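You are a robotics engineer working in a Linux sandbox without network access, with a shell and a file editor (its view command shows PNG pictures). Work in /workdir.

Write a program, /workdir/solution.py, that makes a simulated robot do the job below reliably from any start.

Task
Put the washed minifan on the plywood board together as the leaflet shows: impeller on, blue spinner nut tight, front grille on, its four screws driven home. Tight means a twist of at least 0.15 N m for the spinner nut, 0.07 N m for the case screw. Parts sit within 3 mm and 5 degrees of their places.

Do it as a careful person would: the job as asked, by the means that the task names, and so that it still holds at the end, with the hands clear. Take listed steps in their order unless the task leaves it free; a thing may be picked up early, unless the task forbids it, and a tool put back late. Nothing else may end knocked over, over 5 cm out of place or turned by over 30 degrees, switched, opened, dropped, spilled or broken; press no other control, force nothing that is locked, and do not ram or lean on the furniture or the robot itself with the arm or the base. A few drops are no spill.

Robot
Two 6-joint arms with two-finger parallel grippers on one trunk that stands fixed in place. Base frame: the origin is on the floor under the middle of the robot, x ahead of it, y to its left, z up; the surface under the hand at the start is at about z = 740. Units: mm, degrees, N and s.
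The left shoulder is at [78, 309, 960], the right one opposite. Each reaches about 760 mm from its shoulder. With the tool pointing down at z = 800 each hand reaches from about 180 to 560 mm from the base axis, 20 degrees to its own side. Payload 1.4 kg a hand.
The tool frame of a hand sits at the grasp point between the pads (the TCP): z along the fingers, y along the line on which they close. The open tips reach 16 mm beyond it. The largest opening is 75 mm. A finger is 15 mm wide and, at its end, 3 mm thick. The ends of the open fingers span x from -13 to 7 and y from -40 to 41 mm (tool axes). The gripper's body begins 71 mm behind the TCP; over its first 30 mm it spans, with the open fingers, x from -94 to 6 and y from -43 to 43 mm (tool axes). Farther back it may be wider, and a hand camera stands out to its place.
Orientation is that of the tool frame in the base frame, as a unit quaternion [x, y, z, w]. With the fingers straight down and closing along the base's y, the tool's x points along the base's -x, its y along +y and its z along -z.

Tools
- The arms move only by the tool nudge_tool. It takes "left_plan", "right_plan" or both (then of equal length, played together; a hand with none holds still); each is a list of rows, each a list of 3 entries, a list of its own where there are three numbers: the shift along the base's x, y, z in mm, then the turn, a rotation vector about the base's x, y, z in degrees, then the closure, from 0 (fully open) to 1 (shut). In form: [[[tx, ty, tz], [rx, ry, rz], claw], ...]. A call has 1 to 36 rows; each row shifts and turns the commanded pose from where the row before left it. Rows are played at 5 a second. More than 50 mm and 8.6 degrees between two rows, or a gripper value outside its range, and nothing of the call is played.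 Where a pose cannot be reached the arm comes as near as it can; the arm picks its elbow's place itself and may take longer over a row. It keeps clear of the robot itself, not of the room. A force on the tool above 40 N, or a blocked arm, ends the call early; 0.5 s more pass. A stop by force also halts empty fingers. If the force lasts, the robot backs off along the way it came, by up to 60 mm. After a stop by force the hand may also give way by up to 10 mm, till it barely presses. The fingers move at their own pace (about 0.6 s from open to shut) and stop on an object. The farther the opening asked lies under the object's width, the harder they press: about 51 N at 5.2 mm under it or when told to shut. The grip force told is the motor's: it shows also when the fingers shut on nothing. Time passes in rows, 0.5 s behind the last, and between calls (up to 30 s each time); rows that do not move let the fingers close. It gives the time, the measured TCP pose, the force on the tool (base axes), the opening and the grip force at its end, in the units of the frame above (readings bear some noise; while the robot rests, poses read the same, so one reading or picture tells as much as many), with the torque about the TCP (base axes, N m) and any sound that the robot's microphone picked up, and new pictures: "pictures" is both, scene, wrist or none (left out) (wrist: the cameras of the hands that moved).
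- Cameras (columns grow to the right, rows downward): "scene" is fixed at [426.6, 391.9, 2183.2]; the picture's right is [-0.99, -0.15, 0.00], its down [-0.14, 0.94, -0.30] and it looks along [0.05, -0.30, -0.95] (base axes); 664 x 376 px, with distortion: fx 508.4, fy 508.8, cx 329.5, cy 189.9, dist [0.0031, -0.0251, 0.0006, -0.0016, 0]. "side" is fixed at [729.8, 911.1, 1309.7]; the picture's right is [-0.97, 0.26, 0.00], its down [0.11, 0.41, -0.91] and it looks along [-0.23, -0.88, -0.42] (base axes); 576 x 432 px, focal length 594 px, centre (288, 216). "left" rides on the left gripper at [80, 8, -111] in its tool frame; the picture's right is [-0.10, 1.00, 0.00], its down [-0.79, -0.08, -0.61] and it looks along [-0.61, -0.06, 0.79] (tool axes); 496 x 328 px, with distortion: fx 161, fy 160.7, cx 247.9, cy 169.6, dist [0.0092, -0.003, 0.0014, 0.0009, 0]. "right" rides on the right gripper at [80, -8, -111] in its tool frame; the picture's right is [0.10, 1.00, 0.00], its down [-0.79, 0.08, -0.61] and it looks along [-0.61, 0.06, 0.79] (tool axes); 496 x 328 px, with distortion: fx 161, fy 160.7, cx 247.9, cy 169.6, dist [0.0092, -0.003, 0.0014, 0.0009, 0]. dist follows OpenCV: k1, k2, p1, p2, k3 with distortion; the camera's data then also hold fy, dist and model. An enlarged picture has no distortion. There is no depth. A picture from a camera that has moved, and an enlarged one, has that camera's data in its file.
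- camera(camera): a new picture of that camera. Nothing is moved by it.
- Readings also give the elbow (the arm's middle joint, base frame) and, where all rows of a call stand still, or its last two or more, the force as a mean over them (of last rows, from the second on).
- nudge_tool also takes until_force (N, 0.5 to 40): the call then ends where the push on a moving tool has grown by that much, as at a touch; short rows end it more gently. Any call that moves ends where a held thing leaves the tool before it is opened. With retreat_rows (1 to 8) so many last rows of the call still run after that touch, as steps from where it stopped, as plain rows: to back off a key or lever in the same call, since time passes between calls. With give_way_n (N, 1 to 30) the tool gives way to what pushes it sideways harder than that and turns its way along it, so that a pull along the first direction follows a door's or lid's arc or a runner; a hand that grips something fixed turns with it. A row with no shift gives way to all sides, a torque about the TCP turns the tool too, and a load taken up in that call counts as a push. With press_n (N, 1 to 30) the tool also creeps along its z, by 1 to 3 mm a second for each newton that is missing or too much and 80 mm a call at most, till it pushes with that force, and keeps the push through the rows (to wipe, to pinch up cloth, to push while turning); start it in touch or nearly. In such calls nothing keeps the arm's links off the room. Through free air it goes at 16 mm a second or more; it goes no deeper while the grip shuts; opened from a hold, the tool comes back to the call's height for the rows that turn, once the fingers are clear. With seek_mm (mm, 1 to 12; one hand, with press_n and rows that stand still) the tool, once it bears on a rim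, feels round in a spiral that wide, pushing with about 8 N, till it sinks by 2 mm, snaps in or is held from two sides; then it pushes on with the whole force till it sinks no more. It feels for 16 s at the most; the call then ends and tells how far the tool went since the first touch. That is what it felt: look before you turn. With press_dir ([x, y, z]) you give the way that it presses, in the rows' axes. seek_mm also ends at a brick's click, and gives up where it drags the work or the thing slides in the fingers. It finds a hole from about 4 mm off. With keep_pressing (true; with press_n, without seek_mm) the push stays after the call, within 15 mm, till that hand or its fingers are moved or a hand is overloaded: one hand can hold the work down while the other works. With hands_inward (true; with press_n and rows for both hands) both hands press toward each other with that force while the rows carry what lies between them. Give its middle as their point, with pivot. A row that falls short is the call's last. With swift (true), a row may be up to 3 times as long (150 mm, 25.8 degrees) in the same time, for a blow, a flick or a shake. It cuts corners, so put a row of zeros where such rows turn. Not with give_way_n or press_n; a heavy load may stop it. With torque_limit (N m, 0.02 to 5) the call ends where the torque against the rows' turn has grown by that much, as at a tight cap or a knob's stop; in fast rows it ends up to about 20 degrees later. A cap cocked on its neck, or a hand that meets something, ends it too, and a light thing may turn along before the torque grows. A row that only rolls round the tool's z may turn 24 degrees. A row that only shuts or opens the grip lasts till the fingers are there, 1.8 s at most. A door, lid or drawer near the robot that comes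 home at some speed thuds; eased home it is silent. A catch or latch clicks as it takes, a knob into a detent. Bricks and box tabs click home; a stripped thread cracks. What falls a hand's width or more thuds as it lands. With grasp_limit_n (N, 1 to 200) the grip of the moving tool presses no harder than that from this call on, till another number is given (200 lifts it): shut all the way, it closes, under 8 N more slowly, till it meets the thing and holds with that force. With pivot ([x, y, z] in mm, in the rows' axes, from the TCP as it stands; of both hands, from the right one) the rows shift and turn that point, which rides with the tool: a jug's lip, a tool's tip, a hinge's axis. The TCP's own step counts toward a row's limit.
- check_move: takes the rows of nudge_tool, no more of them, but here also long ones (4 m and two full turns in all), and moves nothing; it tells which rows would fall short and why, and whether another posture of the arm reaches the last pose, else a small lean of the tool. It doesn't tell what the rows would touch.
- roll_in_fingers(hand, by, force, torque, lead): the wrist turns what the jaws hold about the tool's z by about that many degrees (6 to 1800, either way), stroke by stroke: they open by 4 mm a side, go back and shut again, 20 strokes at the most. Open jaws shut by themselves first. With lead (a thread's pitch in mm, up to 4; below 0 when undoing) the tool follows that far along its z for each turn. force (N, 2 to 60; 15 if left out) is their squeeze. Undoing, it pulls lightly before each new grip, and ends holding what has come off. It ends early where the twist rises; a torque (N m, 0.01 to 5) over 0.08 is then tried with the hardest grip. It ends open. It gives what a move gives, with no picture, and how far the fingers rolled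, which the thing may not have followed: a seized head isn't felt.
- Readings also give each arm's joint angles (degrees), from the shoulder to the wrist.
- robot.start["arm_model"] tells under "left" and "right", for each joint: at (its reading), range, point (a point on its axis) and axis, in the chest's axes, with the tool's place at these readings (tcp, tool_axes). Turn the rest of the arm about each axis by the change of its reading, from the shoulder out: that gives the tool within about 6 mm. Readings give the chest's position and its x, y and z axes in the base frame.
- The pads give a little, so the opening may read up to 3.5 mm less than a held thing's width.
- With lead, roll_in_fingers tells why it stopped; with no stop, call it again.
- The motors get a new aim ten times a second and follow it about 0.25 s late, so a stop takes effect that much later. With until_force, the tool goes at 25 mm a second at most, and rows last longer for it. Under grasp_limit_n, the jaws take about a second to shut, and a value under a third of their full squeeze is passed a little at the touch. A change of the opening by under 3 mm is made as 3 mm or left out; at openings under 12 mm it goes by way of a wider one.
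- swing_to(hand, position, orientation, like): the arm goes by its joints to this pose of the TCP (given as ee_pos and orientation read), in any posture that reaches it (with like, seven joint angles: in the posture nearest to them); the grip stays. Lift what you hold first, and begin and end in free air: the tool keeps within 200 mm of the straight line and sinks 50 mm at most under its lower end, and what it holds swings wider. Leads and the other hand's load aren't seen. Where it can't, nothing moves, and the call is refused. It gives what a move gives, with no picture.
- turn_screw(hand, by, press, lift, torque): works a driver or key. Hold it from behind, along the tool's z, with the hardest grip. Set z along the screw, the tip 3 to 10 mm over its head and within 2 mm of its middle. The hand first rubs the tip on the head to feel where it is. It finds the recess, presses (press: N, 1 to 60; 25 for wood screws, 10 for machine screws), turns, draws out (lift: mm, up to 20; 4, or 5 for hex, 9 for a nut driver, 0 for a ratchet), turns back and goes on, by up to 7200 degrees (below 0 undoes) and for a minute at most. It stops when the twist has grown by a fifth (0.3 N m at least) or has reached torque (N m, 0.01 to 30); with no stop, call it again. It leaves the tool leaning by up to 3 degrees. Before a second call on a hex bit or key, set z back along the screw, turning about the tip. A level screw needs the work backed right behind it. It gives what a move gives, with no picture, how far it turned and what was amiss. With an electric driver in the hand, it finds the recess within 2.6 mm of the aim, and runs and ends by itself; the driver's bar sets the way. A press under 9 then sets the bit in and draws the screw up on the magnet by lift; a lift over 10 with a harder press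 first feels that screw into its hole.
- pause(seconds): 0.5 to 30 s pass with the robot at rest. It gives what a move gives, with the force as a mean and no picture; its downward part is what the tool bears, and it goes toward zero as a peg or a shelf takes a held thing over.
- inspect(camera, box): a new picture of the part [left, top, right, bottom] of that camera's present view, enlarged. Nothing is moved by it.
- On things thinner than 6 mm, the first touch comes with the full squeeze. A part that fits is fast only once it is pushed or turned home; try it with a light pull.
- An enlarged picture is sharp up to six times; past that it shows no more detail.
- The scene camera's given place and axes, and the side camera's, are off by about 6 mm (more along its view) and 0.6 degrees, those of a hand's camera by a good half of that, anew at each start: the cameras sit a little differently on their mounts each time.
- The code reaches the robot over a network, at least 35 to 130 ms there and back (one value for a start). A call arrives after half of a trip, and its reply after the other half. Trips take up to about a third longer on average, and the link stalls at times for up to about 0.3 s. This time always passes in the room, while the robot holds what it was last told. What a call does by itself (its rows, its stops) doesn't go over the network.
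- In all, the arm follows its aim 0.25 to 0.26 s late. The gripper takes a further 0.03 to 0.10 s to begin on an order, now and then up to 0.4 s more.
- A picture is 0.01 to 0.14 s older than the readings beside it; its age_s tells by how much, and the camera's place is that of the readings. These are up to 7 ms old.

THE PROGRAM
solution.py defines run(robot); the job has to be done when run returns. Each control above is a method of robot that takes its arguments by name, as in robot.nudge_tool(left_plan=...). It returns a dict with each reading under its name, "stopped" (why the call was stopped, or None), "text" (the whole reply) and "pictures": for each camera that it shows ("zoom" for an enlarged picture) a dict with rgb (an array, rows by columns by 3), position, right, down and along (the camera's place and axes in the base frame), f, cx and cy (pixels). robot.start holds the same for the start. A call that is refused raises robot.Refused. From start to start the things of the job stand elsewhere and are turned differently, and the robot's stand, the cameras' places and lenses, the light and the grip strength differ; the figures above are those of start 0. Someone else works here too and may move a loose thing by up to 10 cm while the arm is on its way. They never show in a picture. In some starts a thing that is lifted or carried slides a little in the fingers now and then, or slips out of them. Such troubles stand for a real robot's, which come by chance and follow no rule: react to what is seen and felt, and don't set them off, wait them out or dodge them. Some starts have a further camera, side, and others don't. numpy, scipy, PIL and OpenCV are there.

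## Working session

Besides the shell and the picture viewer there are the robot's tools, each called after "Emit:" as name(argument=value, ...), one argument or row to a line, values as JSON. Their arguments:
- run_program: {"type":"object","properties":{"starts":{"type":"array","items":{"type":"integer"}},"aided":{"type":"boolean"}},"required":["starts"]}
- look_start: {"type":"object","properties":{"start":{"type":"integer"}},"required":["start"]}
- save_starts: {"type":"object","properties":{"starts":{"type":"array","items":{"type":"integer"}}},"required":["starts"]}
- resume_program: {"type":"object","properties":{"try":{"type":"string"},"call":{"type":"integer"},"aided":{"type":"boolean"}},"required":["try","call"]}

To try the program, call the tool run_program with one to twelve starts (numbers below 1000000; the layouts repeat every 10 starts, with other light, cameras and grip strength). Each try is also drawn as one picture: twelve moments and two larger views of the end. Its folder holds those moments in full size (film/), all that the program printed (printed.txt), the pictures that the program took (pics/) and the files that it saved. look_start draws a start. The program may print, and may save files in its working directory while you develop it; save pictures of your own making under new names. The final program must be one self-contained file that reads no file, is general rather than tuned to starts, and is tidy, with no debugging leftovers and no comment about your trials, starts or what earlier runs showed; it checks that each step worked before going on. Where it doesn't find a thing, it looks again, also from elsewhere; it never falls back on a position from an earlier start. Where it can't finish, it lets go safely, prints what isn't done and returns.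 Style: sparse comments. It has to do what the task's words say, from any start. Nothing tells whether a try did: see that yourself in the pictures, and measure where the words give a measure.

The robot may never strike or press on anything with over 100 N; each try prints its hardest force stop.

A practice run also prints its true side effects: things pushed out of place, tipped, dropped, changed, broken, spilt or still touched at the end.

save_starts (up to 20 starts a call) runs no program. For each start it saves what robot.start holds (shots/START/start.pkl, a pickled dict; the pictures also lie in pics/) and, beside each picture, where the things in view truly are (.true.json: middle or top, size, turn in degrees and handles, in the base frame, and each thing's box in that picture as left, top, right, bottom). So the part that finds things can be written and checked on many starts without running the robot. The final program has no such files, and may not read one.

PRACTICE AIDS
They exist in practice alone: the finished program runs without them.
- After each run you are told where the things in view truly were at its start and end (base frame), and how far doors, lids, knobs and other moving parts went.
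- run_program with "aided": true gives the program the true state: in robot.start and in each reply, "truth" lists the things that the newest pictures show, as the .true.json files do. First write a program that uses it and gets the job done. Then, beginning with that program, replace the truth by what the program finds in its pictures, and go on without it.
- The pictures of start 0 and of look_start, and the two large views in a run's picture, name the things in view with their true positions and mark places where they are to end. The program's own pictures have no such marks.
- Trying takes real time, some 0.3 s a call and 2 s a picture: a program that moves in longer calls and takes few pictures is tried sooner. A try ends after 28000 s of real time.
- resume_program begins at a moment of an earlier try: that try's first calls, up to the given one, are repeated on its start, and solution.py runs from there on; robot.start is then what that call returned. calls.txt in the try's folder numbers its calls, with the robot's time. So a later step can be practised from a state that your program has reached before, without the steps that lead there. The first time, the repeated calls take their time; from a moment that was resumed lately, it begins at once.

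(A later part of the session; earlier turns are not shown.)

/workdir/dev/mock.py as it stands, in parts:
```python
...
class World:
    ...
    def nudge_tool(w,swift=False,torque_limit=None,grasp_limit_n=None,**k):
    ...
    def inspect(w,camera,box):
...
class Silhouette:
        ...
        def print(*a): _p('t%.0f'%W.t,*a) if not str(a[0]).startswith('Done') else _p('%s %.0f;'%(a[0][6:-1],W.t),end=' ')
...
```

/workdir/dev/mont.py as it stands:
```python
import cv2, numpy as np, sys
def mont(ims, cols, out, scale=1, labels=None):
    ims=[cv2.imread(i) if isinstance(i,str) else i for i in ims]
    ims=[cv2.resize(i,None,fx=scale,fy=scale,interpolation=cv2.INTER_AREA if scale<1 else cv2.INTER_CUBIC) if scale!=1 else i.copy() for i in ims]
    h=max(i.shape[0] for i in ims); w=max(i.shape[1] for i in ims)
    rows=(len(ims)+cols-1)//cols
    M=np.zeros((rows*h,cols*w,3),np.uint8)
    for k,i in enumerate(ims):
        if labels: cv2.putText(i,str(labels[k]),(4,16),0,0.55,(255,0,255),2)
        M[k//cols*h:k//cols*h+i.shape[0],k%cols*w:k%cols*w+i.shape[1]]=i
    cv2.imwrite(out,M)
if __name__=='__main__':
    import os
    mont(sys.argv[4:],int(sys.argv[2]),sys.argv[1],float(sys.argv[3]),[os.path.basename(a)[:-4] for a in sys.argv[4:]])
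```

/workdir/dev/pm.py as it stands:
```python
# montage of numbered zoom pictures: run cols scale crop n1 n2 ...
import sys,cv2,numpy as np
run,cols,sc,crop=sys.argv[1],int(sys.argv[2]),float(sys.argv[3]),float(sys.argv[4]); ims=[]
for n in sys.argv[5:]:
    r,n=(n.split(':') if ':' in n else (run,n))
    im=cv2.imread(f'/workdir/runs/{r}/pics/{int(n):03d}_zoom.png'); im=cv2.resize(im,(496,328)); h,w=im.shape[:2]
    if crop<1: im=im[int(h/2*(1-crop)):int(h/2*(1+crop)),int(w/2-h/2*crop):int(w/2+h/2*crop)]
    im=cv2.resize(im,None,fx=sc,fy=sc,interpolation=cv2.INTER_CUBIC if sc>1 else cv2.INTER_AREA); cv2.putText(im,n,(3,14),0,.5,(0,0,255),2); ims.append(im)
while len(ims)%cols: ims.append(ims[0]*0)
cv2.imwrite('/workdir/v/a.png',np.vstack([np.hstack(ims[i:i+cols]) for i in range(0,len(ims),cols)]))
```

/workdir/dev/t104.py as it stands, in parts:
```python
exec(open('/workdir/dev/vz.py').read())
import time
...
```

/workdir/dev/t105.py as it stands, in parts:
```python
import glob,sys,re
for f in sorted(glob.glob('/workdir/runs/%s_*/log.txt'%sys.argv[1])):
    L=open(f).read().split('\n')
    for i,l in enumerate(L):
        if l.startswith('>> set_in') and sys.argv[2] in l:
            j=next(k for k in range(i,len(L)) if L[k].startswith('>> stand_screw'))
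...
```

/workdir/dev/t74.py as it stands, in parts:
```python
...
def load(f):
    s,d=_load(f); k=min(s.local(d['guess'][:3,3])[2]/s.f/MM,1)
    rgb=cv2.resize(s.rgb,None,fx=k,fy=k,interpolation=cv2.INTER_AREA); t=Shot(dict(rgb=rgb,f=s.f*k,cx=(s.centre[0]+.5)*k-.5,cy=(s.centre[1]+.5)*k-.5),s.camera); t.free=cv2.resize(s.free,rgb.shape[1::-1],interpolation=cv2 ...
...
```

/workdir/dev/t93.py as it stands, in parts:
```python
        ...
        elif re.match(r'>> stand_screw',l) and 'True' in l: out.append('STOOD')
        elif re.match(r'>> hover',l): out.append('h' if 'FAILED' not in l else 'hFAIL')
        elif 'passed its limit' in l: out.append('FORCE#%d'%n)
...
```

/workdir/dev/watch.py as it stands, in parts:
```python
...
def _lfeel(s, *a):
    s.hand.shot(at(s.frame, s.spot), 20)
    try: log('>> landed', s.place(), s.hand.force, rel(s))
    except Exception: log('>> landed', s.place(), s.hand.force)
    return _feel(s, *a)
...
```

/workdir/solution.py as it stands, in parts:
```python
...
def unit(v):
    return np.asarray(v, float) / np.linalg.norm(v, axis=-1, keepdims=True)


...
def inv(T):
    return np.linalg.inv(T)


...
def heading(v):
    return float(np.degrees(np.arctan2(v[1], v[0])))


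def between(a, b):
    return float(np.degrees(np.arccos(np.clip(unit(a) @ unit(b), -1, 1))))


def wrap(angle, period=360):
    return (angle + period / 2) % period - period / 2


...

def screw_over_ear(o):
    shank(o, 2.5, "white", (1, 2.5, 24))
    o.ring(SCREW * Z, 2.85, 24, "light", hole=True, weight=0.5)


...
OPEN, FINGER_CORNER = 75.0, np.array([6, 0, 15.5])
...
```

View /workdir/v/a.png

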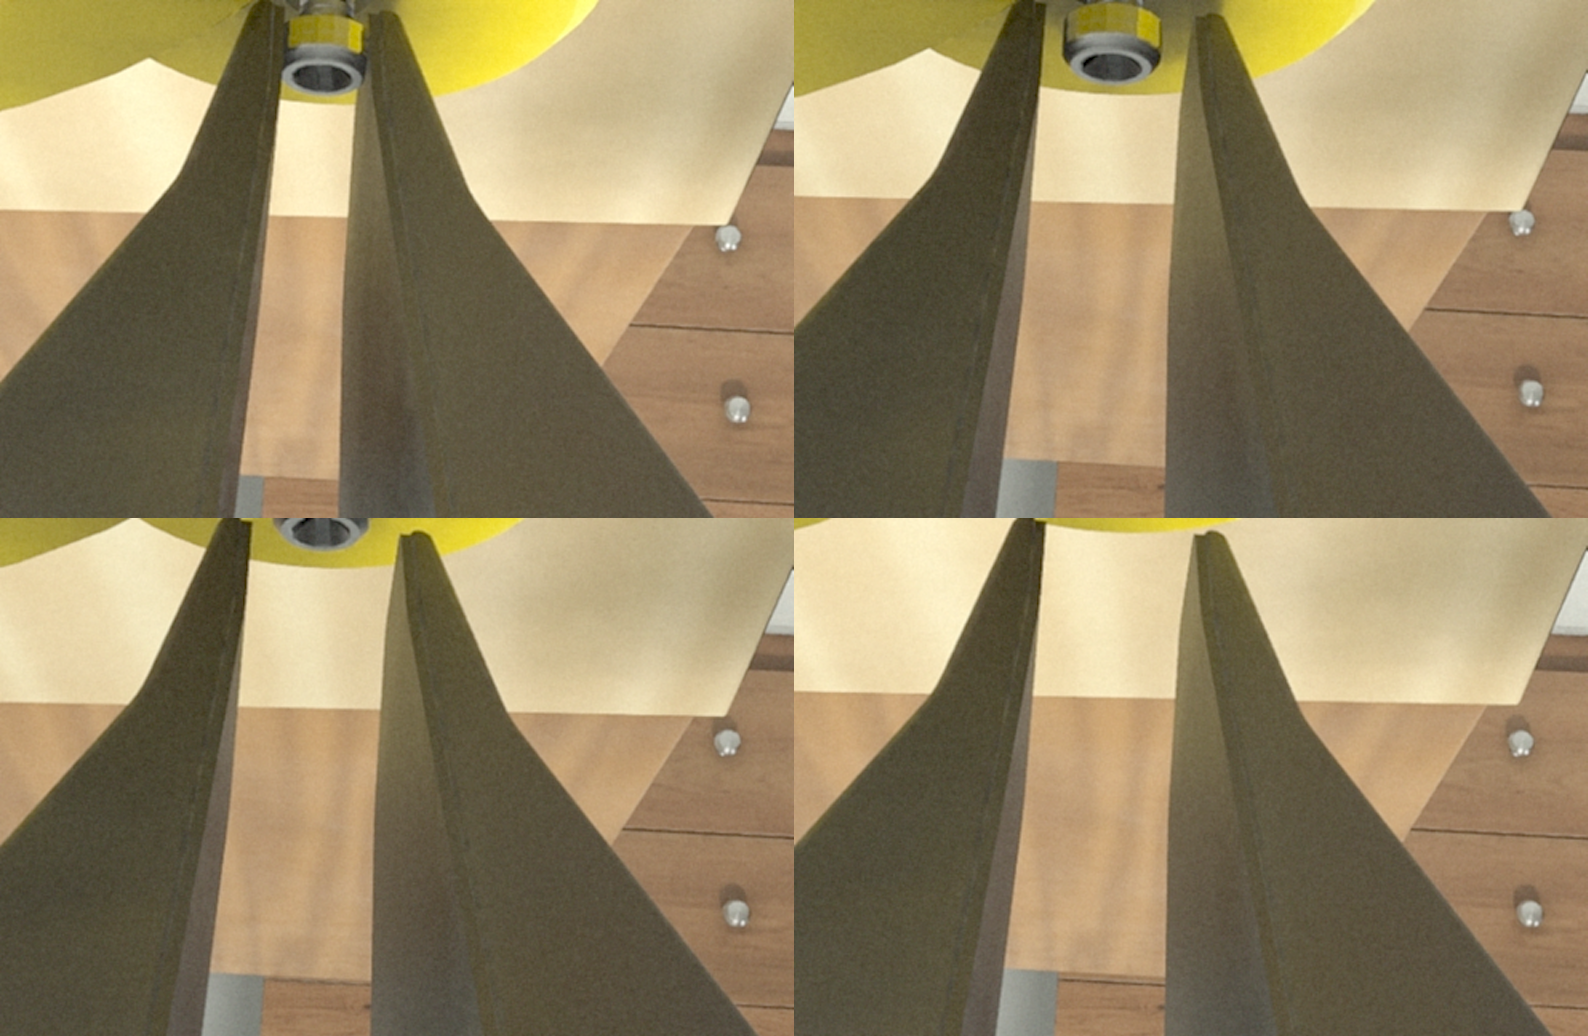

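```bash
cd /workdir && cat > dev/probe1.py <<'EOF'
import numpy as np, cv2
np.set_printoptions(precision=1, suppress=True, linewidth=200)
def run(robot):
    def look(tag, o):
        print(tag, o['right_ee_pos'], np.array(o['right_joint angles']), 'F', o['right_ft_force'], 'gap', o['right_finger_gap'], o.get('stopped'))
        p = robot.inspect(camera='right', box=[215, 125, 298, 180])
        cv2.imwrite('z_%s.png' % tag, p['pictures']['zoom']['rgb'][..., ::-1])
        print('   ', [(t['centre'], t['tilt']) for t in p.get('truth', []) if t['name'] in ('case screw',) and t['centre'][2] > 800])
        return o
    from scipy.spatial.transform import Rotation as R
    a = look('a', robot.start)
    c = 1 - 13.5 / 75
    b = look('b', robot.nudge_tool(right_plan=[[[0, 0, 0], [0, 0, 0], c]]))
    d = np.subtract(b['right_ee_pos'], a['right_ee_pos']) + (0, 0, 16); r = np.degrees((R.from_quat(b['right_orientation']) * R.from_quat(a['right_orientation']).inv()).as_rotvec())
    print(d, r)
    look('c', robot.nudge_tool(right_plan=2 * [[(d / 2).tolist(), (r / 2).tolist(), c]] + 4 * [[[0, 0, 7.5], [0, 0, 0], c]]))
EOF
cp dev/probe1.py solution.py
```

```text
(no output)
```

Emit:
resume_program(
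  try="042_start111",
  call=314,
  aided=true,
)

```text
start 111: the program ran to its end; ended at 466 s after 5 calls; force stops 0; side effects: none; picture: runs/044_start111/film.png
truly, at the start (base frame, mm): fan impeller middle [491.0, -222.0, 769.0], turned -138.0 degrees; front grille middle [784.0, 140.0, 773.0], turned -138.0 degrees; spinner nut middle [580.0, 155.0, 763.0], turned 47.0 degrees; case screw middle [384.0, -49.0, 773.0], turned -138.0 degrees; case screw middle [384.0, -117.0, 773.0], turned -138.0 degrees; case screw middle [350.0, -79.0, 773.0], turned -138.0 degrees; cross screwdriver middle [355.0, -242.0, 769.0], turned -48.0 degrees; motor cage middle [603.0, -33.0, 797.0], turned -138.0 degrees; fan board middle [598.0, -26.0, 780.0], turned -138.0 degrees
truly, at the end (base frame, mm): fan impeller middle [506.0, -64.0, 815.0], turned -111.0 degrees; front grille middle [507.0, -64.0, 854.0], turned -133.0 degrees; spinner nut middle [506.0, -64.0, 839.0], turned 66.0 degrees; case screw middle [613.0, -61.0, 846.0], turned -140.0 degrees; case screw middle [503.0, 44.0, 846.0], turned -131.0 degrees; case screw middle [300.0, -173.0, 773.0], turned -133.0 degrees; case screw middle [264.0, -139.0, 773.0], turned -133.0 degrees; motor cage middle [512.0, -70.0, 797.0], turned -133.0 degrees; fan board middle [506.0, -64.0, 780.0], turned -133.0 degrees; fan leaflet middle [801.0, -238.0, 873.0], turned -140.0 degrees; cross screwdriver middle [283.0, -301.0, 769.0], turned -43.0 degrees
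a [504.1, 32.6, 859.3] [36.2 55.8  0.  51.1 47.3 88.3  1.6] F [-3.7, -1.8, 0.8] gap 7.8 None
    [([613.0, -61.0, 846.0], 0), ([503.0, 44.0, 846.0], 0)]
b [505.9, 34.0, 859.4] [36.2 55.5  0.  51.8 46.2 88.3  1.6] F [-1.8, -0.7, -0.8] gap 13.7 None
    [([613.0, -61.0, 846.0], 0), ([503.0, 44.0, 846.0], 0)]
[ 1.8  1.4 16.1] [ 0.5 -0.6 -0.1]
c [507.3, 35.5, 905.7] [36.2 55.4  0.  41.6 55.6 88.3  1.7] F [-3.1, -1.9, -1.0] gap 13.7 None
    [([613.0, -61.0, 846.0], 0), ([503.0, 44.0, 846.0], 0)]
```

```bash
cd /workdir; cat src/*.py > solution.py
```

```text
(no output)
```

```bash
cd /workdir && cat > dev/probe2.py <<'EOF'
import numpy as np, cv2
np.set_printoptions(precision=1, suppress=True, linewidth=200)
def run(robot):
    o = robot.start
    print(o['right_ee_pos'], np.array(o['right_joint angles']), 'F', o['right_ft_force'], 'gap', o['right_finger_gap'], o.get('stopped'))
    p = robot.inspect(camera='right', box=[190, 90, 320, 180])
    cv2.imwrite('z_a.png', p['pictures']['zoom']['rgb'][..., ::-1])
    print('   ', [(t['centre'], t['tilt']) for t in p.get('truth', []) if t['name'] in ('case screw',) and t['centre'][2] > 800])
EOF
cp dev/probe2.py solution.py
```

```text
(no output)
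```

Emit:
resume_program(
  try="042_start111",
  call=316,
  aided=true,
)

```text
start 111: the program ran to its end; ended at 466 s after 1 calls; force stops 0; side effects: none; picture: runs/045_start111/film.png
truly, at the start (base frame, mm): fan impeller middle [491.0, -222.0, 769.0], turned -138.0 degrees; front grille middle [784.0, 140.0, 773.0], turned -138.0 degrees; spinner nut middle [580.0, 155.0, 763.0], turned 47.0 degrees; case screw middle [384.0, -49.0, 773.0], turned -138.0 degrees; case screw middle [384.0, -117.0, 773.0], turned -138.0 degrees; case screw middle [350.0, -79.0, 773.0], turned -138.0 degrees; cross screwdriver middle [355.0, -242.0, 769.0], turned -48.0 degrees; motor cage middle [603.0, -33.0, 797.0], turned -138.0 degrees; fan board middle [598.0, -26.0, 780.0], turned -138.0 degrees
truly, at the end (base frame, mm): fan impeller middle [506.0, -64.0, 815.0], turned -111.0 degrees; front grille middle [506.0, -64.0, 854.0], turned -133.0 degrees; spinner nut middle [506.0, -64.0, 839.0], turned 66.0 degrees; case screw middle [613.0, -61.0, 846.0], turned -140.0 degrees; case screw middle [503.0, 44.0, 846.0], turned -131.0 degrees; case screw middle [300.0, -173.0, 773.0], turned -133.0 degrees; case screw middle [264.0, -139.0, 773.0], turned -133.0 degrees; motor cage middle [512.0, -70.0, 797.0], turned -133.0 degrees; fan board middle [506.0, -64.0, 780.0], turned -133.0 degrees; fan leaflet middle [801.0, -238.0, 873.0], turned -140.0 degrees; cross screwdriver middle [283.0, -301.0, 769.0], turned -43.0 degrees
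[504.3, 34.1, 906.9] [36.3 55.5  0.  41.  56.9 88.3  1.7] F [-3.9, -1.9, -0.7] gap 13.7 None
    [([613.0, -61.0, 846.0], 0), ([503.0, 44.0, 846.0], 0)]
```

```bash
cd /workdir; cat src/*.py > solution.py
```

```text
(no output)
```

```bash
cd /workdir && sed -n '316,393p' runs/042_start111/calls.txt | awk '{printf "%s:%s:%s ", $1,$2,substr($4,1,1)}'; cat > dev/probe2.py <<'EOF'
import numpy as np
def run(robot):
    o = robot.start
    print('R', o['right_ee_pos'], o['right_finger_gap'], 'L', o['left_ee_pos'], o.get('stopped'), [l for l in o['text'].split('\n') if 'ound' in l or 'thud' in l])
    S = set()
    for c in ('scene', 'left', 'right'):
        S |= {(tuple(t['centre']), t['tilt']) for t in robot.camera(camera=c).get('truth', []) if t['name'] == 'case screw'}
    print(S)
EOF
cp dev/probe2.py solution.py
```

```text
316:466.1:n 317:469.7:n 318:469.8:c 319:474.0:n 320:474.1:i 321:475.4:n 322:476.7:n 323:477.7:n 324:478.7:n 325:479.5:n 326:479.5:i 327:480.6:n 328:482.2:n 329:482.3:c 330:486.7:n 331:488.1:n 332:488.2:i 333:488.5:c 334:493.7:n 335:493.8:i 336:494.0:i 337:494.2:i 338:495.8:n 339:495.9:i 340:496.1:i 341:497.6:n 342:497.7:i 343:497.9:i 344:500.6:n 345:504.2:n 346:505.7:n 347:505.8:i 348:506.0:i 349:508.8:n 350:512.4:n 351:513.8:n 352:513.8:i 353:514.1:i 354:515.6:n 355:515.7:i 356:515.9:i 357:518.6:n 358:522.2:n 359:523.0:n 360:524.0:n 361:526.0:n 362:531.1:n 363:531.4:c 364:535.5:n 365:535.6:i 366:536.9:n 367:538.3:n 368:539.2:n 369:540.2:n 370:541.0:n 371:541.1:i 372:542.1:n 373:543.9:n 374:544.0:c 375:547.6:n 376:549.0:n 377:549.1:i 378:549.4:c 379:553.6:n 380:553.8:i 381:554.0:i 382:554.3:i 383:555.8:n 384:555.9:i 385:556.1:i 386:558.9:n 387:559.6:n 388:560.6:n 389:562.4:n 390:566.6:n 391:566.7:c 392:569.5:n 393:569.6:i 
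```

Emit:
resume_program(
  try="042_start111",
  call=319,
  aided=true,
)

```text
start 111: the program ran to its end; ended at 474 s after 3 calls; force stops 0; side effects: none; picture: runs/046_start111/film.png
truly, at the start (base frame, mm): fan impeller middle [491.0, -222.0, 769.0], turned -138.0 degrees; front grille middle [784.0, 140.0, 773.0], turned -138.0 degrees; spinner nut middle [580.0, 155.0, 763.0], turned 47.0 degrees; case screw middle [384.0, -49.0, 773.0], turned -138.0 degrees; case screw middle [384.0, -117.0, 773.0], turned -138.0 degrees; case screw middle [350.0, -79.0, 773.0], turned -138.0 degrees; cross screwdriver middle [355.0, -242.0, 769.0], turned -48.0 degrees; motor cage middle [603.0, -33.0, 797.0], turned -138.0 degrees; fan board middle [598.0, -26.0, 780.0], turned -138.0 degrees
truly, at the end (base frame, mm): fan impeller middle [506.0, -64.0, 815.0], turned -111.0 degrees; front grille middle [506.0, -64.0, 854.0], turned -133.0 degrees; case screw middle [300.0, -173.0, 773.0], turned -133.0 degrees; case screw middle [264.0, -139.0, 773.0], turned -133.0 degrees; cross screwdriver middle [283.0, -301.0, 769.0], turned -43.0 degrees; motor cage middle [512.0, -70.0, 797.0], turned -133.0 degrees; fan board middle [506.0, -64.0, 780.0], turned -133.0 degrees; perfume box middle [146.0, -462.0, 758.0], turned -141.0 degrees; hair oil box middle [203.0, -526.0, 757.0], turned -136.0 degrees
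R [299.5, -179.4, 819.4] 21.8 L [317.3, 451.5, 1008.4] None []
{((264.0, -139.0, 773.0), 0), ((613.0, -61.0, 846.0), 0), ((503.0, 44.0, 846.0), 0), ((300.0, -173.0, 773.0), 0)}
```

Emit:
resume_program(
  try="042_start111",
  call=335,
  aided=true,
)

```text
start 111: the program ran to its end; ended at 494 s after 3 calls; force stops 0; side effects: wf screw3 is still touched; picture: runs/047_start111/film.png
truly, at the start (base frame, mm): fan impeller middle [491.0, -222.0, 769.0], turned -138.0 degrees; front grille middle [784.0, 140.0, 773.0], turned -138.0 degrees; spinner nut middle [580.0, 155.0, 763.0], turned 47.0 degrees; case screw middle [384.0, -49.0, 773.0], turned -138.0 degrees; case screw middle [384.0, -117.0, 773.0], turned -138.0 degrees; case screw middle [350.0, -79.0, 773.0], turned -138.0 degrees; cross screwdriver middle [355.0, -242.0, 769.0], turned -48.0 degrees; motor cage middle [603.0, -33.0, 797.0], turned -138.0 degrees; fan board middle [598.0, -26.0, 780.0], turned -138.0 degrees
truly, at the end (base frame, mm): fan impeller middle [506.0, -64.0, 815.0], turned -111.0 degrees; front grille middle [506.0, -64.0, 854.0], turned -133.0 degrees; spinner nut middle [506.0, -64.0, 839.0], turned 66.0 degrees; case screw middle [613.0, -61.0, 846.0], turned -140.0 degrees; case screw middle [503.0, 44.0, 846.0], turned -131.0 degrees; case screw middle [509.0, -169.0, 862.0], turned -145.0 degrees; case screw middle [264.0, -139.0, 773.0], turned -133.0 degrees; motor cage middle [512.0, -70.0, 797.0], turned -133.0 degrees; fan board middle [506.0, -64.0, 780.0], turned -133.0 degrees; cross screwdriver middle [283.0, -301.0, 769.0], turned -43.0 degrees; fan leaflet middle [801.0, -238.0, 873.0], turned -140.0 degrees
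R [507.9, -175.1, 873.1] 7.8 L [562.2, 23.3, 1027.8] None []
{((264.0, -139.0, 773.0), 0), ((613.0, -61.0, 846.0), 0), ((509.0, -169.0, 862.0), 3), ((503.0, 44.0, 846.0), 0)}
```

Emit:
resume_program(
  try="042_start111",
  call=365,
  aided=true,
)

```text
start 111: the program ran to its end; ended at 536 s after 3 calls; force stops 0; side effects: none; picture: runs/048_start111/film.png
truly, at the start (base frame, mm): fan impeller middle [491.0, -222.0, 769.0], turned -138.0 degrees; front grille middle [784.0, 140.0, 773.0], turned -138.0 degrees; spinner nut middle [580.0, 155.0, 763.0], turned 47.0 degrees; case screw middle [384.0, -49.0, 773.0], turned -138.0 degrees; case screw middle [384.0, -117.0, 773.0], turned -138.0 degrees; case screw middle [350.0, -79.0, 773.0], turned -138.0 degrees; cross screwdriver middle [355.0, -242.0, 769.0], turned -48.0 degrees; motor cage middle [603.0, -33.0, 797.0], turned -138.0 degrees; fan board middle [598.0, -26.0, 780.0], turned -138.0 degrees
truly, at the end (base frame, mm): fan impeller middle [506.0, -63.0, 815.0], turned -111.0 degrees; front grille middle [506.0, -63.0, 854.0], turned -133.0 degrees; case screw middle [498.0, 50.0, 850.0], turned 24.0 degrees; case screw middle [509.0, -171.0, 846.0], turned -142.0 degrees; case screw middle [264.0, -139.0, 773.0], turned -133.0 degrees; cross screwdriver middle [284.0, -301.0, 769.0], turned -43.0 degrees; motor cage middle [512.0, -69.0, 797.0], turned -133.0 degrees; fan board middle [506.0, -64.0, 780.0], turned -133.0 degrees; perfume box middle [146.0, -462.0, 758.0], turned -141.0 degrees; hair oil box middle [203.0, -526.0, 757.0], turned -136.0 degrees
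R [265.1, -149.5, 824.3] 21.8 L [316.2, 447.1, 1008.1] None []
{((264.0, -139.0, 773.0), 0), ((498.0, 50.0, 850.0), 75), ((509.0, -171.0, 846.0), 0), ((613.0, -60.0, 846.0), 0)}
```

```bash
cd /workdir && cat > dev/probe2.py <<'EOF'
import numpy as np
def run(robot):
    o = robot.start
    print('R', o['right_ee_pos'], o['right_ft_force'], o['right_finger_gap'], 'L', o['left_ee_pos'], o.get('stopped'), [l for l in o['text'].split('\n') if 'ound' in l or 'thud' in l])
    S = set()
    for c in ('scene', 'left', 'right'):
        S |= {(tuple(t['centre']), t['yaw'], t['tilt']) for t in robot.camera(camera=c).get('truth', []) if t['name'] in ('case screw', 'front grille', 'motor cage')}
    print(S)
EOF
cp dev/probe2.py solution.py; python3 dev/pm.py 042_start111 4 1.2 0.95 384 389 395 398 385 390 396 399
```

```text
(no output)
```

Emit:
resume_program(
  try="042_start111",
  call=345,
  aided=true,
)

```text
start 111: the program ran to its end; ended at 505 s after 3 calls; force stops 0; side effects: wf front is still touched; wf screw3 is still touched; picture: runs/049_start111/film.png
truly, at the start (base frame, mm): fan impeller middle [491.0, -222.0, 769.0], turned -138.0 degrees; front grille middle [784.0, 140.0, 773.0], turned -138.0 degrees; spinner nut middle [580.0, 155.0, 763.0], turned 47.0 degrees; case screw middle [384.0, -49.0, 773.0], turned -138.0 degrees; case screw middle [384.0, -117.0, 773.0], turned -138.0 degrees; case screw middle [350.0, -79.0, 773.0], turned -138.0 degrees; cross screwdriver middle [355.0, -242.0, 769.0], turned -48.0 degrees; motor cage middle [603.0, -33.0, 797.0], turned -138.0 degrees; fan board middle [598.0, -26.0, 780.0], turned -138.0 degrees
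truly, at the end (base frame, mm): fan impeller middle [506.0, -64.0, 815.0], turned -111.0 degrees; front grille middle [506.0, -64.0, 854.0], turned -133.0 degrees; spinner nut middle [506.0, -64.0, 839.0], turned 66.0 degrees; case screw middle [613.0, -60.0, 846.0], turned -139.0 degrees; case screw middle [497.0, 46.0, 848.0], turned -89.0 degrees; case screw middle [510.0, -172.0, 848.0], turned -134.0 degrees; case screw middle [264.0, -139.0, 773.0], turned -133.0 degrees; motor cage middle [512.0, -69.0, 797.0], turned -133.0 degrees; fan board middle [506.0, -64.0, 780.0], turned -133.0 degrees; cross screwdriver middle [284.0, -301.0, 769.0], turned -43.0 degrees; fan leaflet middle [801.0, -238.0, 873.0], turned -140.0 degrees
R [507.8, -176.4, 857.4] [-3.0, 0.2, 2.9] 7.8 L [562.2, 23.6, 1027.9] None []
{((506.0, -64.0, 853.0), -133.0, 0), ((506.0, -64.0, 854.0), -133.0, 0), ((512.0, -69.0, 797.0), -133.0, 0), ((510.0, -172.0, 848.0), -134.0, 2), ((613.0, -60.0, 846.0), -139.0, 0), ((497.0, 46.0, 850.0), -88.0, 1), ((264.0, -139.0, 773.0), -133.0, 0), ((497.0, 45.0, 848.0), -88.0, 2), ((497.0, 46.0, 848.0), -85.0, 1)}
```

View /workdir/v/a.png

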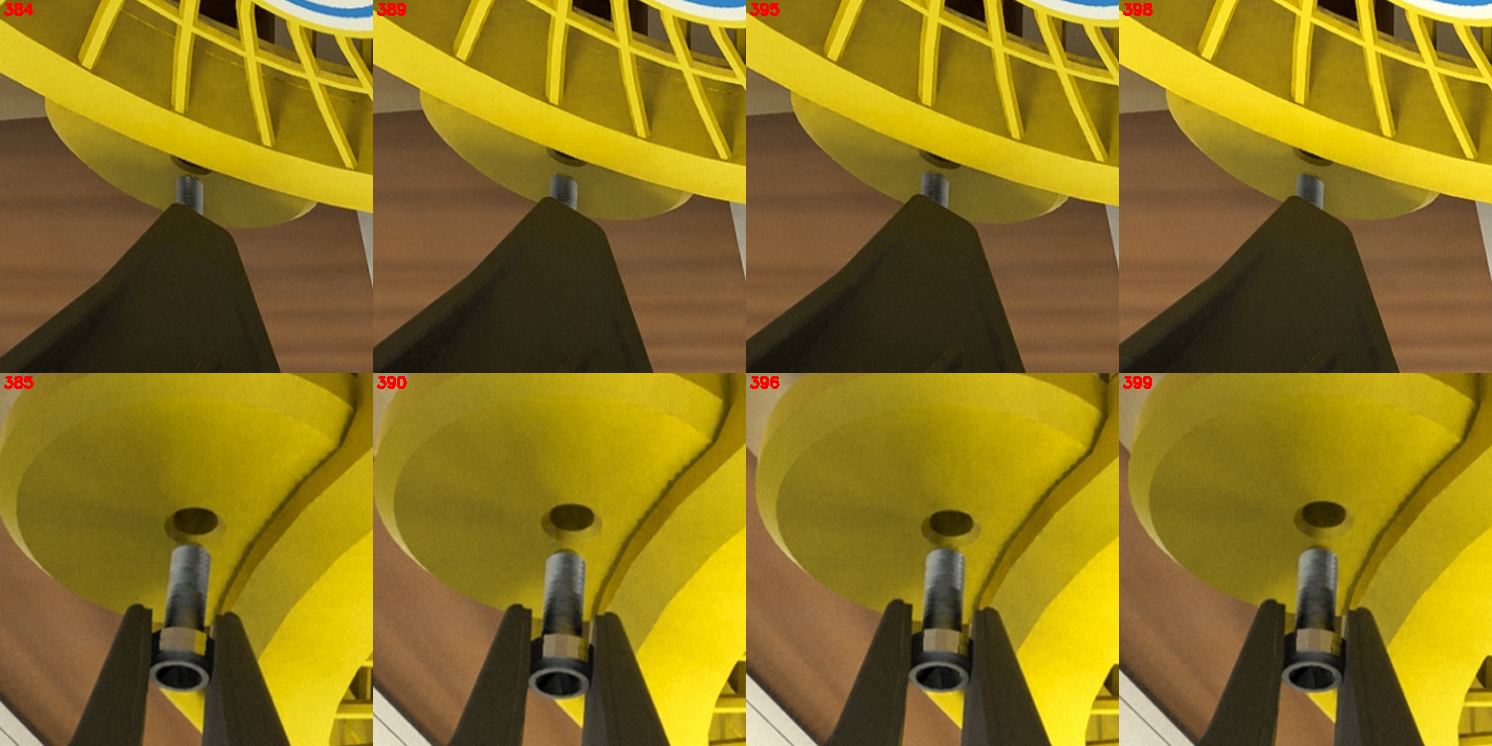

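```bash
cd /workdir && sed -n '/^def grille/,/^def /p' src/c_parts.py | head -24; python3 - <<'EOF'
import json
B=[]
for n in (384,385):
    j=json.load(open('/workdir/runs/042_start111/pics/%d_zoom.json'%n)); k=j['f']/161
    u,v=248-(j['cx']-248)/k,169.6-(j['cy']-164)/k; B.append([round(u-41.5),round(v-27.5-(6 if n==384 else 0)),round(u+41.5),round(v+27.5-(6 if n==384 else 0))])
s=open('/workdir/dev/probe2.py').read()
s+='''    import cv2
    for c, b in zip(('left', 'right'), %r):
        cv2.imwrite('z_%%s.png' %% c, robot.inspect(camera=c, box=b)['pictures']['zoom']['rgb'][..., ::-1])
'''%B
open('/workdir/solution.py','w').write(s); print(B)
EOF
```

```text
def grille(o):
    """Origin where the cage has its own once the grille is on."""
    clear = lambda p: in_sight(o.eye, p, 0 * Z, 98, 3, 14) & (np.hypot(p[:, 0], p[:, 1]) > 101)
    past_knob = lambda p: in_sight(o.eye, p, 0 * Z, 23, 16, 33)
    o.ring((0, 0, 15), 79.8, 90, "yellow", hole=True, keep=past_knob)
    o.ring((0, 0, 15), 94, 90, "yellow", keep=past_knob, signed=False, weight=0.5)
    o.ring((0, 0, 10), 99, 90, "yellow", side=1, slope=1, keep=past_knob, signed=False, weight=0.5)
    o.ring((0, 0, 32.3), 17, 24, "yellow", hole=True)
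    o.ring((0, 0, 32.3), 4.7, 10, "blue")
    for hole in HOLES:
        o.ring(hole + 5 * Z, 2.9, 10, "light", hole=True, side=-1, keep=clear)
        o.ring(hole + 3 * Z, 26, 36, "yellow", side=-1, keep=clear, weight=2)
        o.ring(hole - 2 * Z, 26, 36, "yellow", side=1, keep=clear, weight=2)


def ear(o):
[[89, 47, 172, 102], [208, 117, 291, 172]]
```

Emit:
resume_program(
  try="042_start111",
  call=344,
  aided=true,
)

```text
start 111: the program ran to its end; ended at 501 s after 5 calls; force stops 0; side effects: wf front is still touched; wf screw3 is still touched; picture: runs/050_start111/film.png
truly, at the start (base frame, mm): fan impeller middle [491.0, -222.0, 769.0], turned -138.0 degrees; front grille middle [784.0, 140.0, 773.0], turned -138.0 degrees; spinner nut middle [580.0, 155.0, 763.0], turned 47.0 degrees; case screw middle [384.0, -49.0, 773.0], turned -138.0 degrees; case screw middle [384.0, -117.0, 773.0], turned -138.0 degrees; case screw middle [350.0, -79.0, 773.0], turned -138.0 degrees; cross screwdriver middle [355.0, -242.0, 769.0], turned -48.0 degrees; motor cage middle [603.0, -33.0, 797.0], turned -138.0 degrees; fan board middle [598.0, -26.0, 780.0], turned -138.0 degrees
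truly, at the end (base frame, mm): fan impeller middle [506.0, -64.0, 815.0], turned -111.0 degrees; front grille middle [506.0, -64.0, 854.0], turned -133.0 degrees; spinner nut middle [506.0, -64.0, 839.0], turned 66.0 degrees; case screw middle [613.0, -60.0, 846.0], turned -139.0 degrees; case screw middle [497.0, 45.0, 848.0], turned -91.0 degrees; case screw middle [510.0, -172.0, 848.0], turned -134.0 degrees; case screw middle [264.0, -139.0, 773.0], turned -133.0 degrees; motor cage middle [512.0, -69.0, 797.0], turned -133.0 degrees; fan board middle [506.0, -64.0, 780.0], turned -133.0 degrees; cross screwdriver middle [284.0, -301.0, 769.0], turned -43.0 degrees; fan leaflet middle [801.0, -238.0, 873.0], turned -140.0 degrees
R [506.9, -176.2, 857.4] [-2.2, -0.1, 5.7] 7.8 L [562.1, 23.6, 1027.9] None []
{((510.0, -171.0, 848.0), -139.0, 3), ((497.0, 44.0, 848.0), -134.0, 2), ((502.0, 43.0, 848.0), -138.0, 17), ((509.0, -171.0, 848.0), -139.0, 3), ((506.0, -64.0, 854.0), -133.0, 0), ((512.0, -71.0, 797.0), -133.0, 0), ((613.0, -62.0, 846.0), -139.0, 0), ((512.0, -69.0, 797.0), -133.0, 0), ((613.0, -60.0, 846.0), -139.0, 0), ((264.0, -139.0, 773.0), -133.0, 0), ((509.0, -172.0, 848.0), -134.0, 1)}
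```

```bash
cd /workdir; python3 - <<'EOF'
import cv2,numpy as np
ims=[cv2.imread('runs/050_start111/z_%s.png'%t) for t in ('left','right')]
ims=[cv2.resize(cv2.resize(i,(496,328))[::-1,::-1][:,80:420],None,fx=2.3,fy=2.3,interpolation=cv2.INTER_CUBIC) for i in ims]
cv2.imwrite('v/a.png',((np.hstack(ims)/255.)**.65*255).astype('uint8'))
EOF
```

```text
(no output)
```

View /workdir/v/a.png

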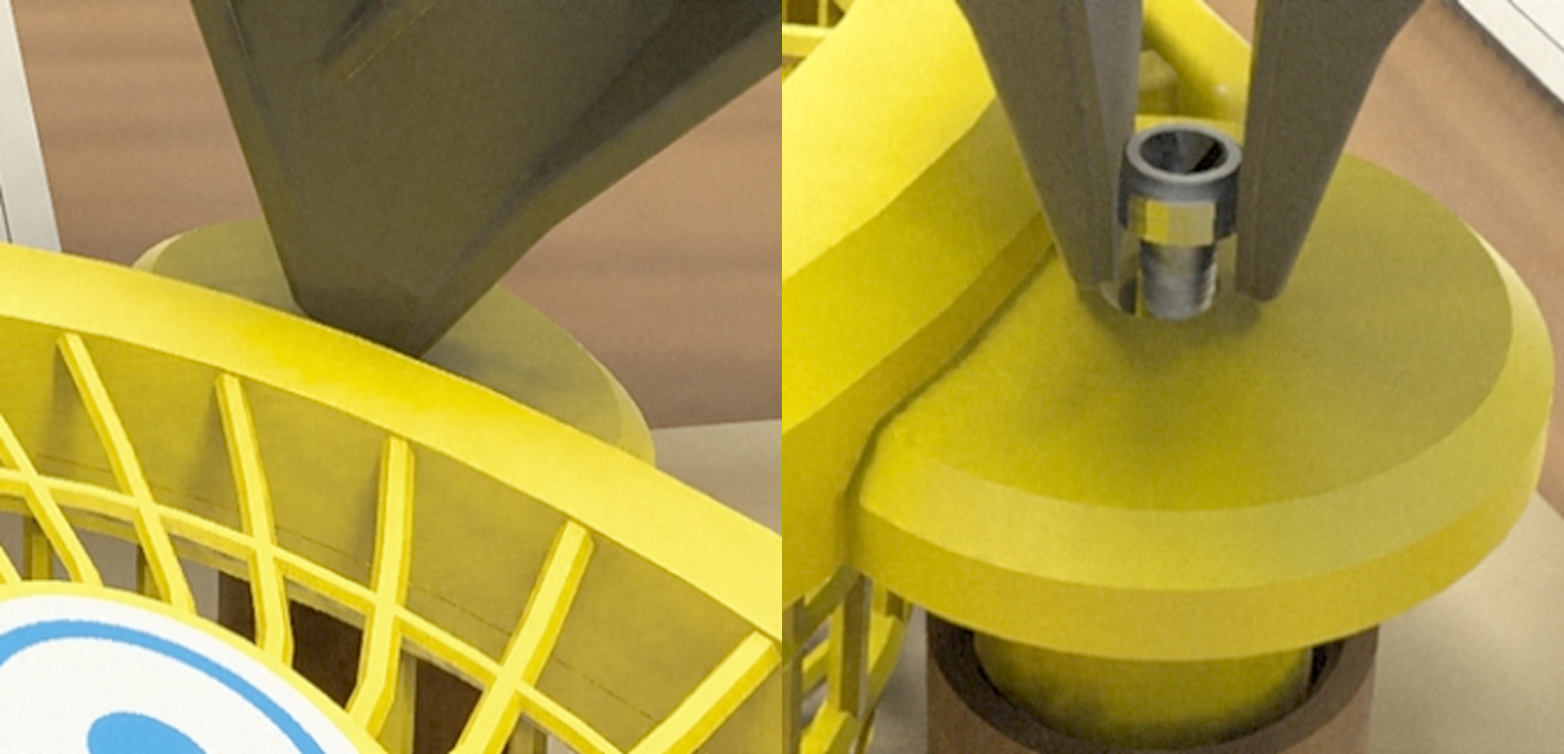

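```bash
cd /workdir && cat src/*.py > solution.py; cat > dev/t106.py <<'EOF'
exec(open('/workdir/dev/vz.py').read())
import re
g=lambda x,k:np.array([float(v) for v in re.findall(r'\[([^\]\[]*)\]',x)[k].replace(',',' ').split()])
rows=[]
for r in sys.argv[1:]:
  for f in sorted(glob.glob('/workdir/runs/%s_*/log.txt'%r)):
    L=open(f).read().split('\n'); d=f[:-7]; start=0
    for i,l in enumerate(L):
        if l.startswith('>> set_in'):
            seg=L[start:i]; start=i+1; hv=[k for k,x in enumerate(seg) if x.startswith('>> hover')]
            if not hv: continue
            hole=np.r_[g(l,0),0]; k=hv[0]
            m=None
            for x in seg[:k][::-1]:
                if 'screw_over_ear' in x:
                    m=pickle.load(open(d+x.split()[0]+'.pkl','rb'))['meta']
                    if m['side']=='right': break
            T=inv(m['board'])@m['hand']; ahead=unit(np.cross(T[:3,1],Z)); rad=unit(hole); tan=np.cross(Z,rad)
            lean=between(T[:3,2],-Z); ang=abs(wrap(heading(ahead)-heading(rad)))
            land=[x for x in seg[k:] if x.startswith('>> landed')]; nf=len(land)
            p=g(land[0],0) if land else g(l,1); F=g(land[0],1) if land else g(l,2); h0=g(seg[k],0)
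            held=g([x for x in seg[:k] if x.startswith('>> correct')][-1],1); depth=(T[:3,:3]@(FINGER_CORNER-held)); 
            rows.append((ang,lean,nf,(p-h0)@rad,(p-h0)@tan,p[2],(F@m['board'][:3,:3])@rad,depth[2],depth@ahead,hole[0],hole[1]))
A=np.array(rows); pickle.dump(A,open('/tmp/ins.pkl','wb'))
print('angle n lean feel>0 feel>1 | radial mean sd | tang sd | Frad | corner height, ahead')
for lo in range(0,180,15):
    a=A[(A[:,0]>=lo)&(A[:,0]<lo+15)&(A[:,1]<55)]
    if len(a): print(lo,len(a),'%.0f'%a[:,1].mean(),int((a[:,2]>0).sum()),int((a[:,2]>1).sum()),'| %.2f %.2f | %.2f | %.1f | %.1f+-%.1f %.1f+-%.1f'%(a[:,3].mean(),a[:,3].std(),a[:,4].std(),a[:,6].mean(),a[:,7].mean(),a[:,7].std(),a[:,8].mean(),a[:,8].std()),sorted(set(map(tuple,np.sign(a[:,9:]).astype(int).tolist()))))
np.set_printoptions(precision=1,suppress=True); print(A[(A[:,5]>0.8)][:,:9])
EOF
python3 dev/t106.py 037 038 039
```

```text
Traceback (most recent call last):
  File "/workdir/dev/t106.py", line 12, in <module>
    hole=np.r_[g(l,0),0]; k=hv[0]
               ~^^^^^
  File "/workdir/dev/t106.py", line 3, in <lambda>
    g=lambda x,k:np.array([float(v) for v in re.findall(r'\[([^\]\[]*)\]',x)[k].replace(',',' ').split()])
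                                             ~~~~~~~~~~~~~~~~~~~~~~~~~~~~~~~^^^
IndexError: list index out of range
```

```bash
cd /workdir && sed -i "s/if not hv: continue/if not hv or 'FAILED' in l: continue/" dev/t106.py && python3 dev/t106.py 037 038 039
```

```text
angle n lean feel>0 feel>1 | radial mean sd | tang sd | Frad | corner height, ahead
0 14 39 3 1 | -0.14 0.77 | 0.71 | -1.1 | 11.5+-0.8 -0.4+-1.1 [(-1, 1)]
15 22 38 11 2 | 0.47 1.28 | 0.56 | 0.1 | 11.4+-1.6 -0.4+-1.1 [(-1, 1)]
45 23 29 5 0 | 0.16 0.68 | 0.99 | 0.1 | 12.4+-1.3 -1.9+-0.9 [(-1, -1), (1, 1)]
60 16 26 1 0 | -0.39 0.72 | 0.91 | -0.1 | 12.3+-0.8 -2.1+-0.6 [(-1, -1), (1, 1)]
75 13 26 1 0 | -0.70 0.85 | 0.60 | -0.2 | 12.8+-1.2 -3.2+-0.8 [(-1, -1), (1, 1)]
90 21 26 5 0 | -0.56 0.81 | 0.78 | -0.0 | 13.0+-1.1 -2.2+-0.8 [(-1, -1), (1, 1)]
105 3 26 1 0 | -0.85 0.53 | 0.69 | 0.5 | 11.7+-0.7 -2.1+-0.6 [(1, 1)]
135 16 26 1 0 | -0.04 0.53 | 1.14 | 0.7 | 12.4+-0.8 -3.1+-0.7 [(1, -1)]
150 5 26 0 0 | 0.36 0.25 | 0.83 | 0.9 | 12.6+-0.4 -2.4+-0.7 [(1, -1)]
165 12 27 2 0 | 0.05 0.47 | 0.82 | 1.2 | 12.2+-0.9 -2.5+-0.7 [(1, -1)]
[[ 52.9  26.    1.    1.2  -0.2   1.3   1.1  12.2  -2. ]
 [104.5  26.    1.   -1.2   0.3   1.8   0.3  12.7  -3. ]
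 [ 17.6  36.1   1.    0.7   0.2   1.    1.5  10.8  -1.9]
 [ 58.4  26.5   1.   -0.5  -1.    1.3  -1.3  12.   -2.9]
 [  3.2  40.4   1.    0.5  -0.4   1.1  -0.9  12.1   1.8]
 [104.7  25.9   1.   -0.3   0.2   1.3  -0.3  11.7  -3.2]
 [ 70.3  26.6   1.    0.8   1.1   1.   -0.4  11.8  -1.6]
 [ 21.6  34.3   2.    0.5   0.6   1.7  -4.5   8.9  -1.5]
 [ 54.2  30.7   1.   -0.1  -1.2   1.6   1.3  11.1  -1.8]
 [ 21.9  36.3   2.    0.3   1.3   1.2  -4.4   8.7   0.1]
 [104.7  25.8   1.    0.4   0.6   1.1  -1.4  12.9  -1.9]
 [171.7  25.9   1.   -0.6   1.5   1.1   1.   12.6  -3.2]
 [104.7  25.7   1.   -1.8   0.5   1.4   0.6  13.3  -2.9]
 [ 15.7  38.    1.    1.4  -0.7   1.3   0.3  11.9  -0. ]
 [ 14.7  36.3   2.    1.3  -0.8   1.2  -4.9  13.3  -0.4]
 [ 20.7  36.2   1.    0.8   0.4   1.1  -0.2  11.1  -1.2]
 [ 21.3  40.2   1.    5.2  -0.6   6.7  -0.   12.7   0.1]
 [104.1  26.1   1.    0.5   1.4   1.3   0.6  11.8  -2.4]]
```

```bash
cd /workdir && python3 - <<'EOF'
s=open('dev/t106.py').read()
s=s.replace("rows.append((ang,","tk=[x for x in seg[:k] if x.startswith(('>> take ','>> seize ')) and 'screw True' in x][-1]; d0=T[:3,:3]@(FINGER_CORNER-g(tk,0)); EX.append((d0[2],d0@ahead,f.split('/')[-2],tk.split()[2]))\n            rows.append((ang,").replace("rows=[]","rows=[]; EX=[]")
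s=s[:s.index("print('angle")]+'''
E=np.array([e[:2] for e in EX]); ok=A[:,1]<55
for nm,k in (('lean<32',A[:,1]<32),('lean>32',ok&(A[:,1]>=32))):
    print(nm,k.sum(),'pick h %.2f+-%.2f ahead %.2f+-%.2f | hover h %.2f+-%.2f | diff h %.2f+-%.2f ahead %.2f+-%.2f'%(E[k,0].mean(),E[k,0].std(),E[k,1].mean(),E[k,1].std(),A[k,7].mean(),A[k,7].std(),(A[k,7]-E[k,0]).mean(),(A[k,7]-E[k,0]).std(),(A[k,8]-E[k,1]).mean(),(A[k,8]-E[k,1]).std()))
for lo,hi in ((0,10),(10,11),(11,11.5),(11.5,12),(12,12.5),(12.5,13),(13,14),(14,20)):
    k=ok&(A[:,7]>=lo)&(A[:,7]<hi); print(lo,hi,k.sum(),'feel',(A[k,2]>0).sum(),(A[k,2]>1).sum(),'land z %.2f'%np.median(A[k,5]),'pick h %.1f'%E[k,0].mean())
for a,e in zip(A,EX):
    if a[7]<10 or a[7]>14.3: print(e[2:],'lean %.0f pick %.1f %.1f hover %.1f %.1f z %.1f n %d'%(a[1],e[0],e[1],a[7],a[8],a[5],a[2]))
'''
open('dev/t107.py','w').write(s)
EOF
python3 dev/t107.py 037 038 039; python3 dev/pm.py 042_start111 4 1.2 0.95 340 367 415 042_start110:411 351 379 426 042_start110:425
```

```text
lean<32 105 pick h 12.39+-0.93 ahead -2.49+-0.48 | hover h 12.48+-1.07 | diff h 0.09+-0.65 ahead 0.07+-0.73
lean>32 40 pick h 12.13+-0.72 ahead -1.16+-0.79 | hover h 11.61+-1.37 | diff h -0.51+-1.18 ahead 0.56+-0.84
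0 10 4 feel 2 2 land z 0.43 pick h 11.2
10 11 13 feel 6 0 land z -0.08 pick h 11.8
11 11.5 15 feel 6 0 land z -0.32 pick h 11.9
11.5 12 31 feel 5 0 land z -0.52 pick h 12.0
12 12.5 25 feel 5 0 land z -0.58 pick h 12.3
12.5 13 25 feel 4 0 land z -0.54 pick h 12.3
13 14 22 feel 2 1 land z -0.52 pick h 12.9
14 20 10 feel 0 0 land z -0.82 pick h 13.9
('037_start20', 't414') lean 36 pick 10.8 -1.3 hover 9.9 -1.1 z -0.4 n 0
('037_start26', 't506') lean 26 pick 16.5 -3.3 hover 16.1 -3.7 z -0.7 n 0
('037_start28', 't540') lean 29 pick 15.6 -1.9 hover 16.5 -1.0 z -0.7 n 0
('037_start30', 't437') lean 34 pick 10.1 -1.1 hover 8.9 -1.5 z 1.7 n 2
('038_start40', 't419') lean 36 pick 11.2 -0.7 hover 8.7 0.1 z 1.2 n 2
('038_start44', 't410') lean 41 pick 11.9 -1.8 hover 14.4 -0.7 z -1.0 n 0
('038_start45', 't504') lean 26 pick 15.8 -2.8 hover 16.2 -3.0 z -0.7 n 0
('039_start45', 't439') lean 36 pick 12.5 -1.2 hover 9.6 -1.6 z -0.8 n 0
('039_start45', 't522') lean 26 pick 15.6 -1.4 hover 15.7 0.3 z -0.6 n 0
('039_start64', 't463') lean 33 pick 12.9 -1.6 hover 14.5 -1.0 z -1.1 n 0
('039_start66', 't476') lean 26 pick 12.4 -2.1 hover 14.5 -3.3 z -2.1 n 0
```

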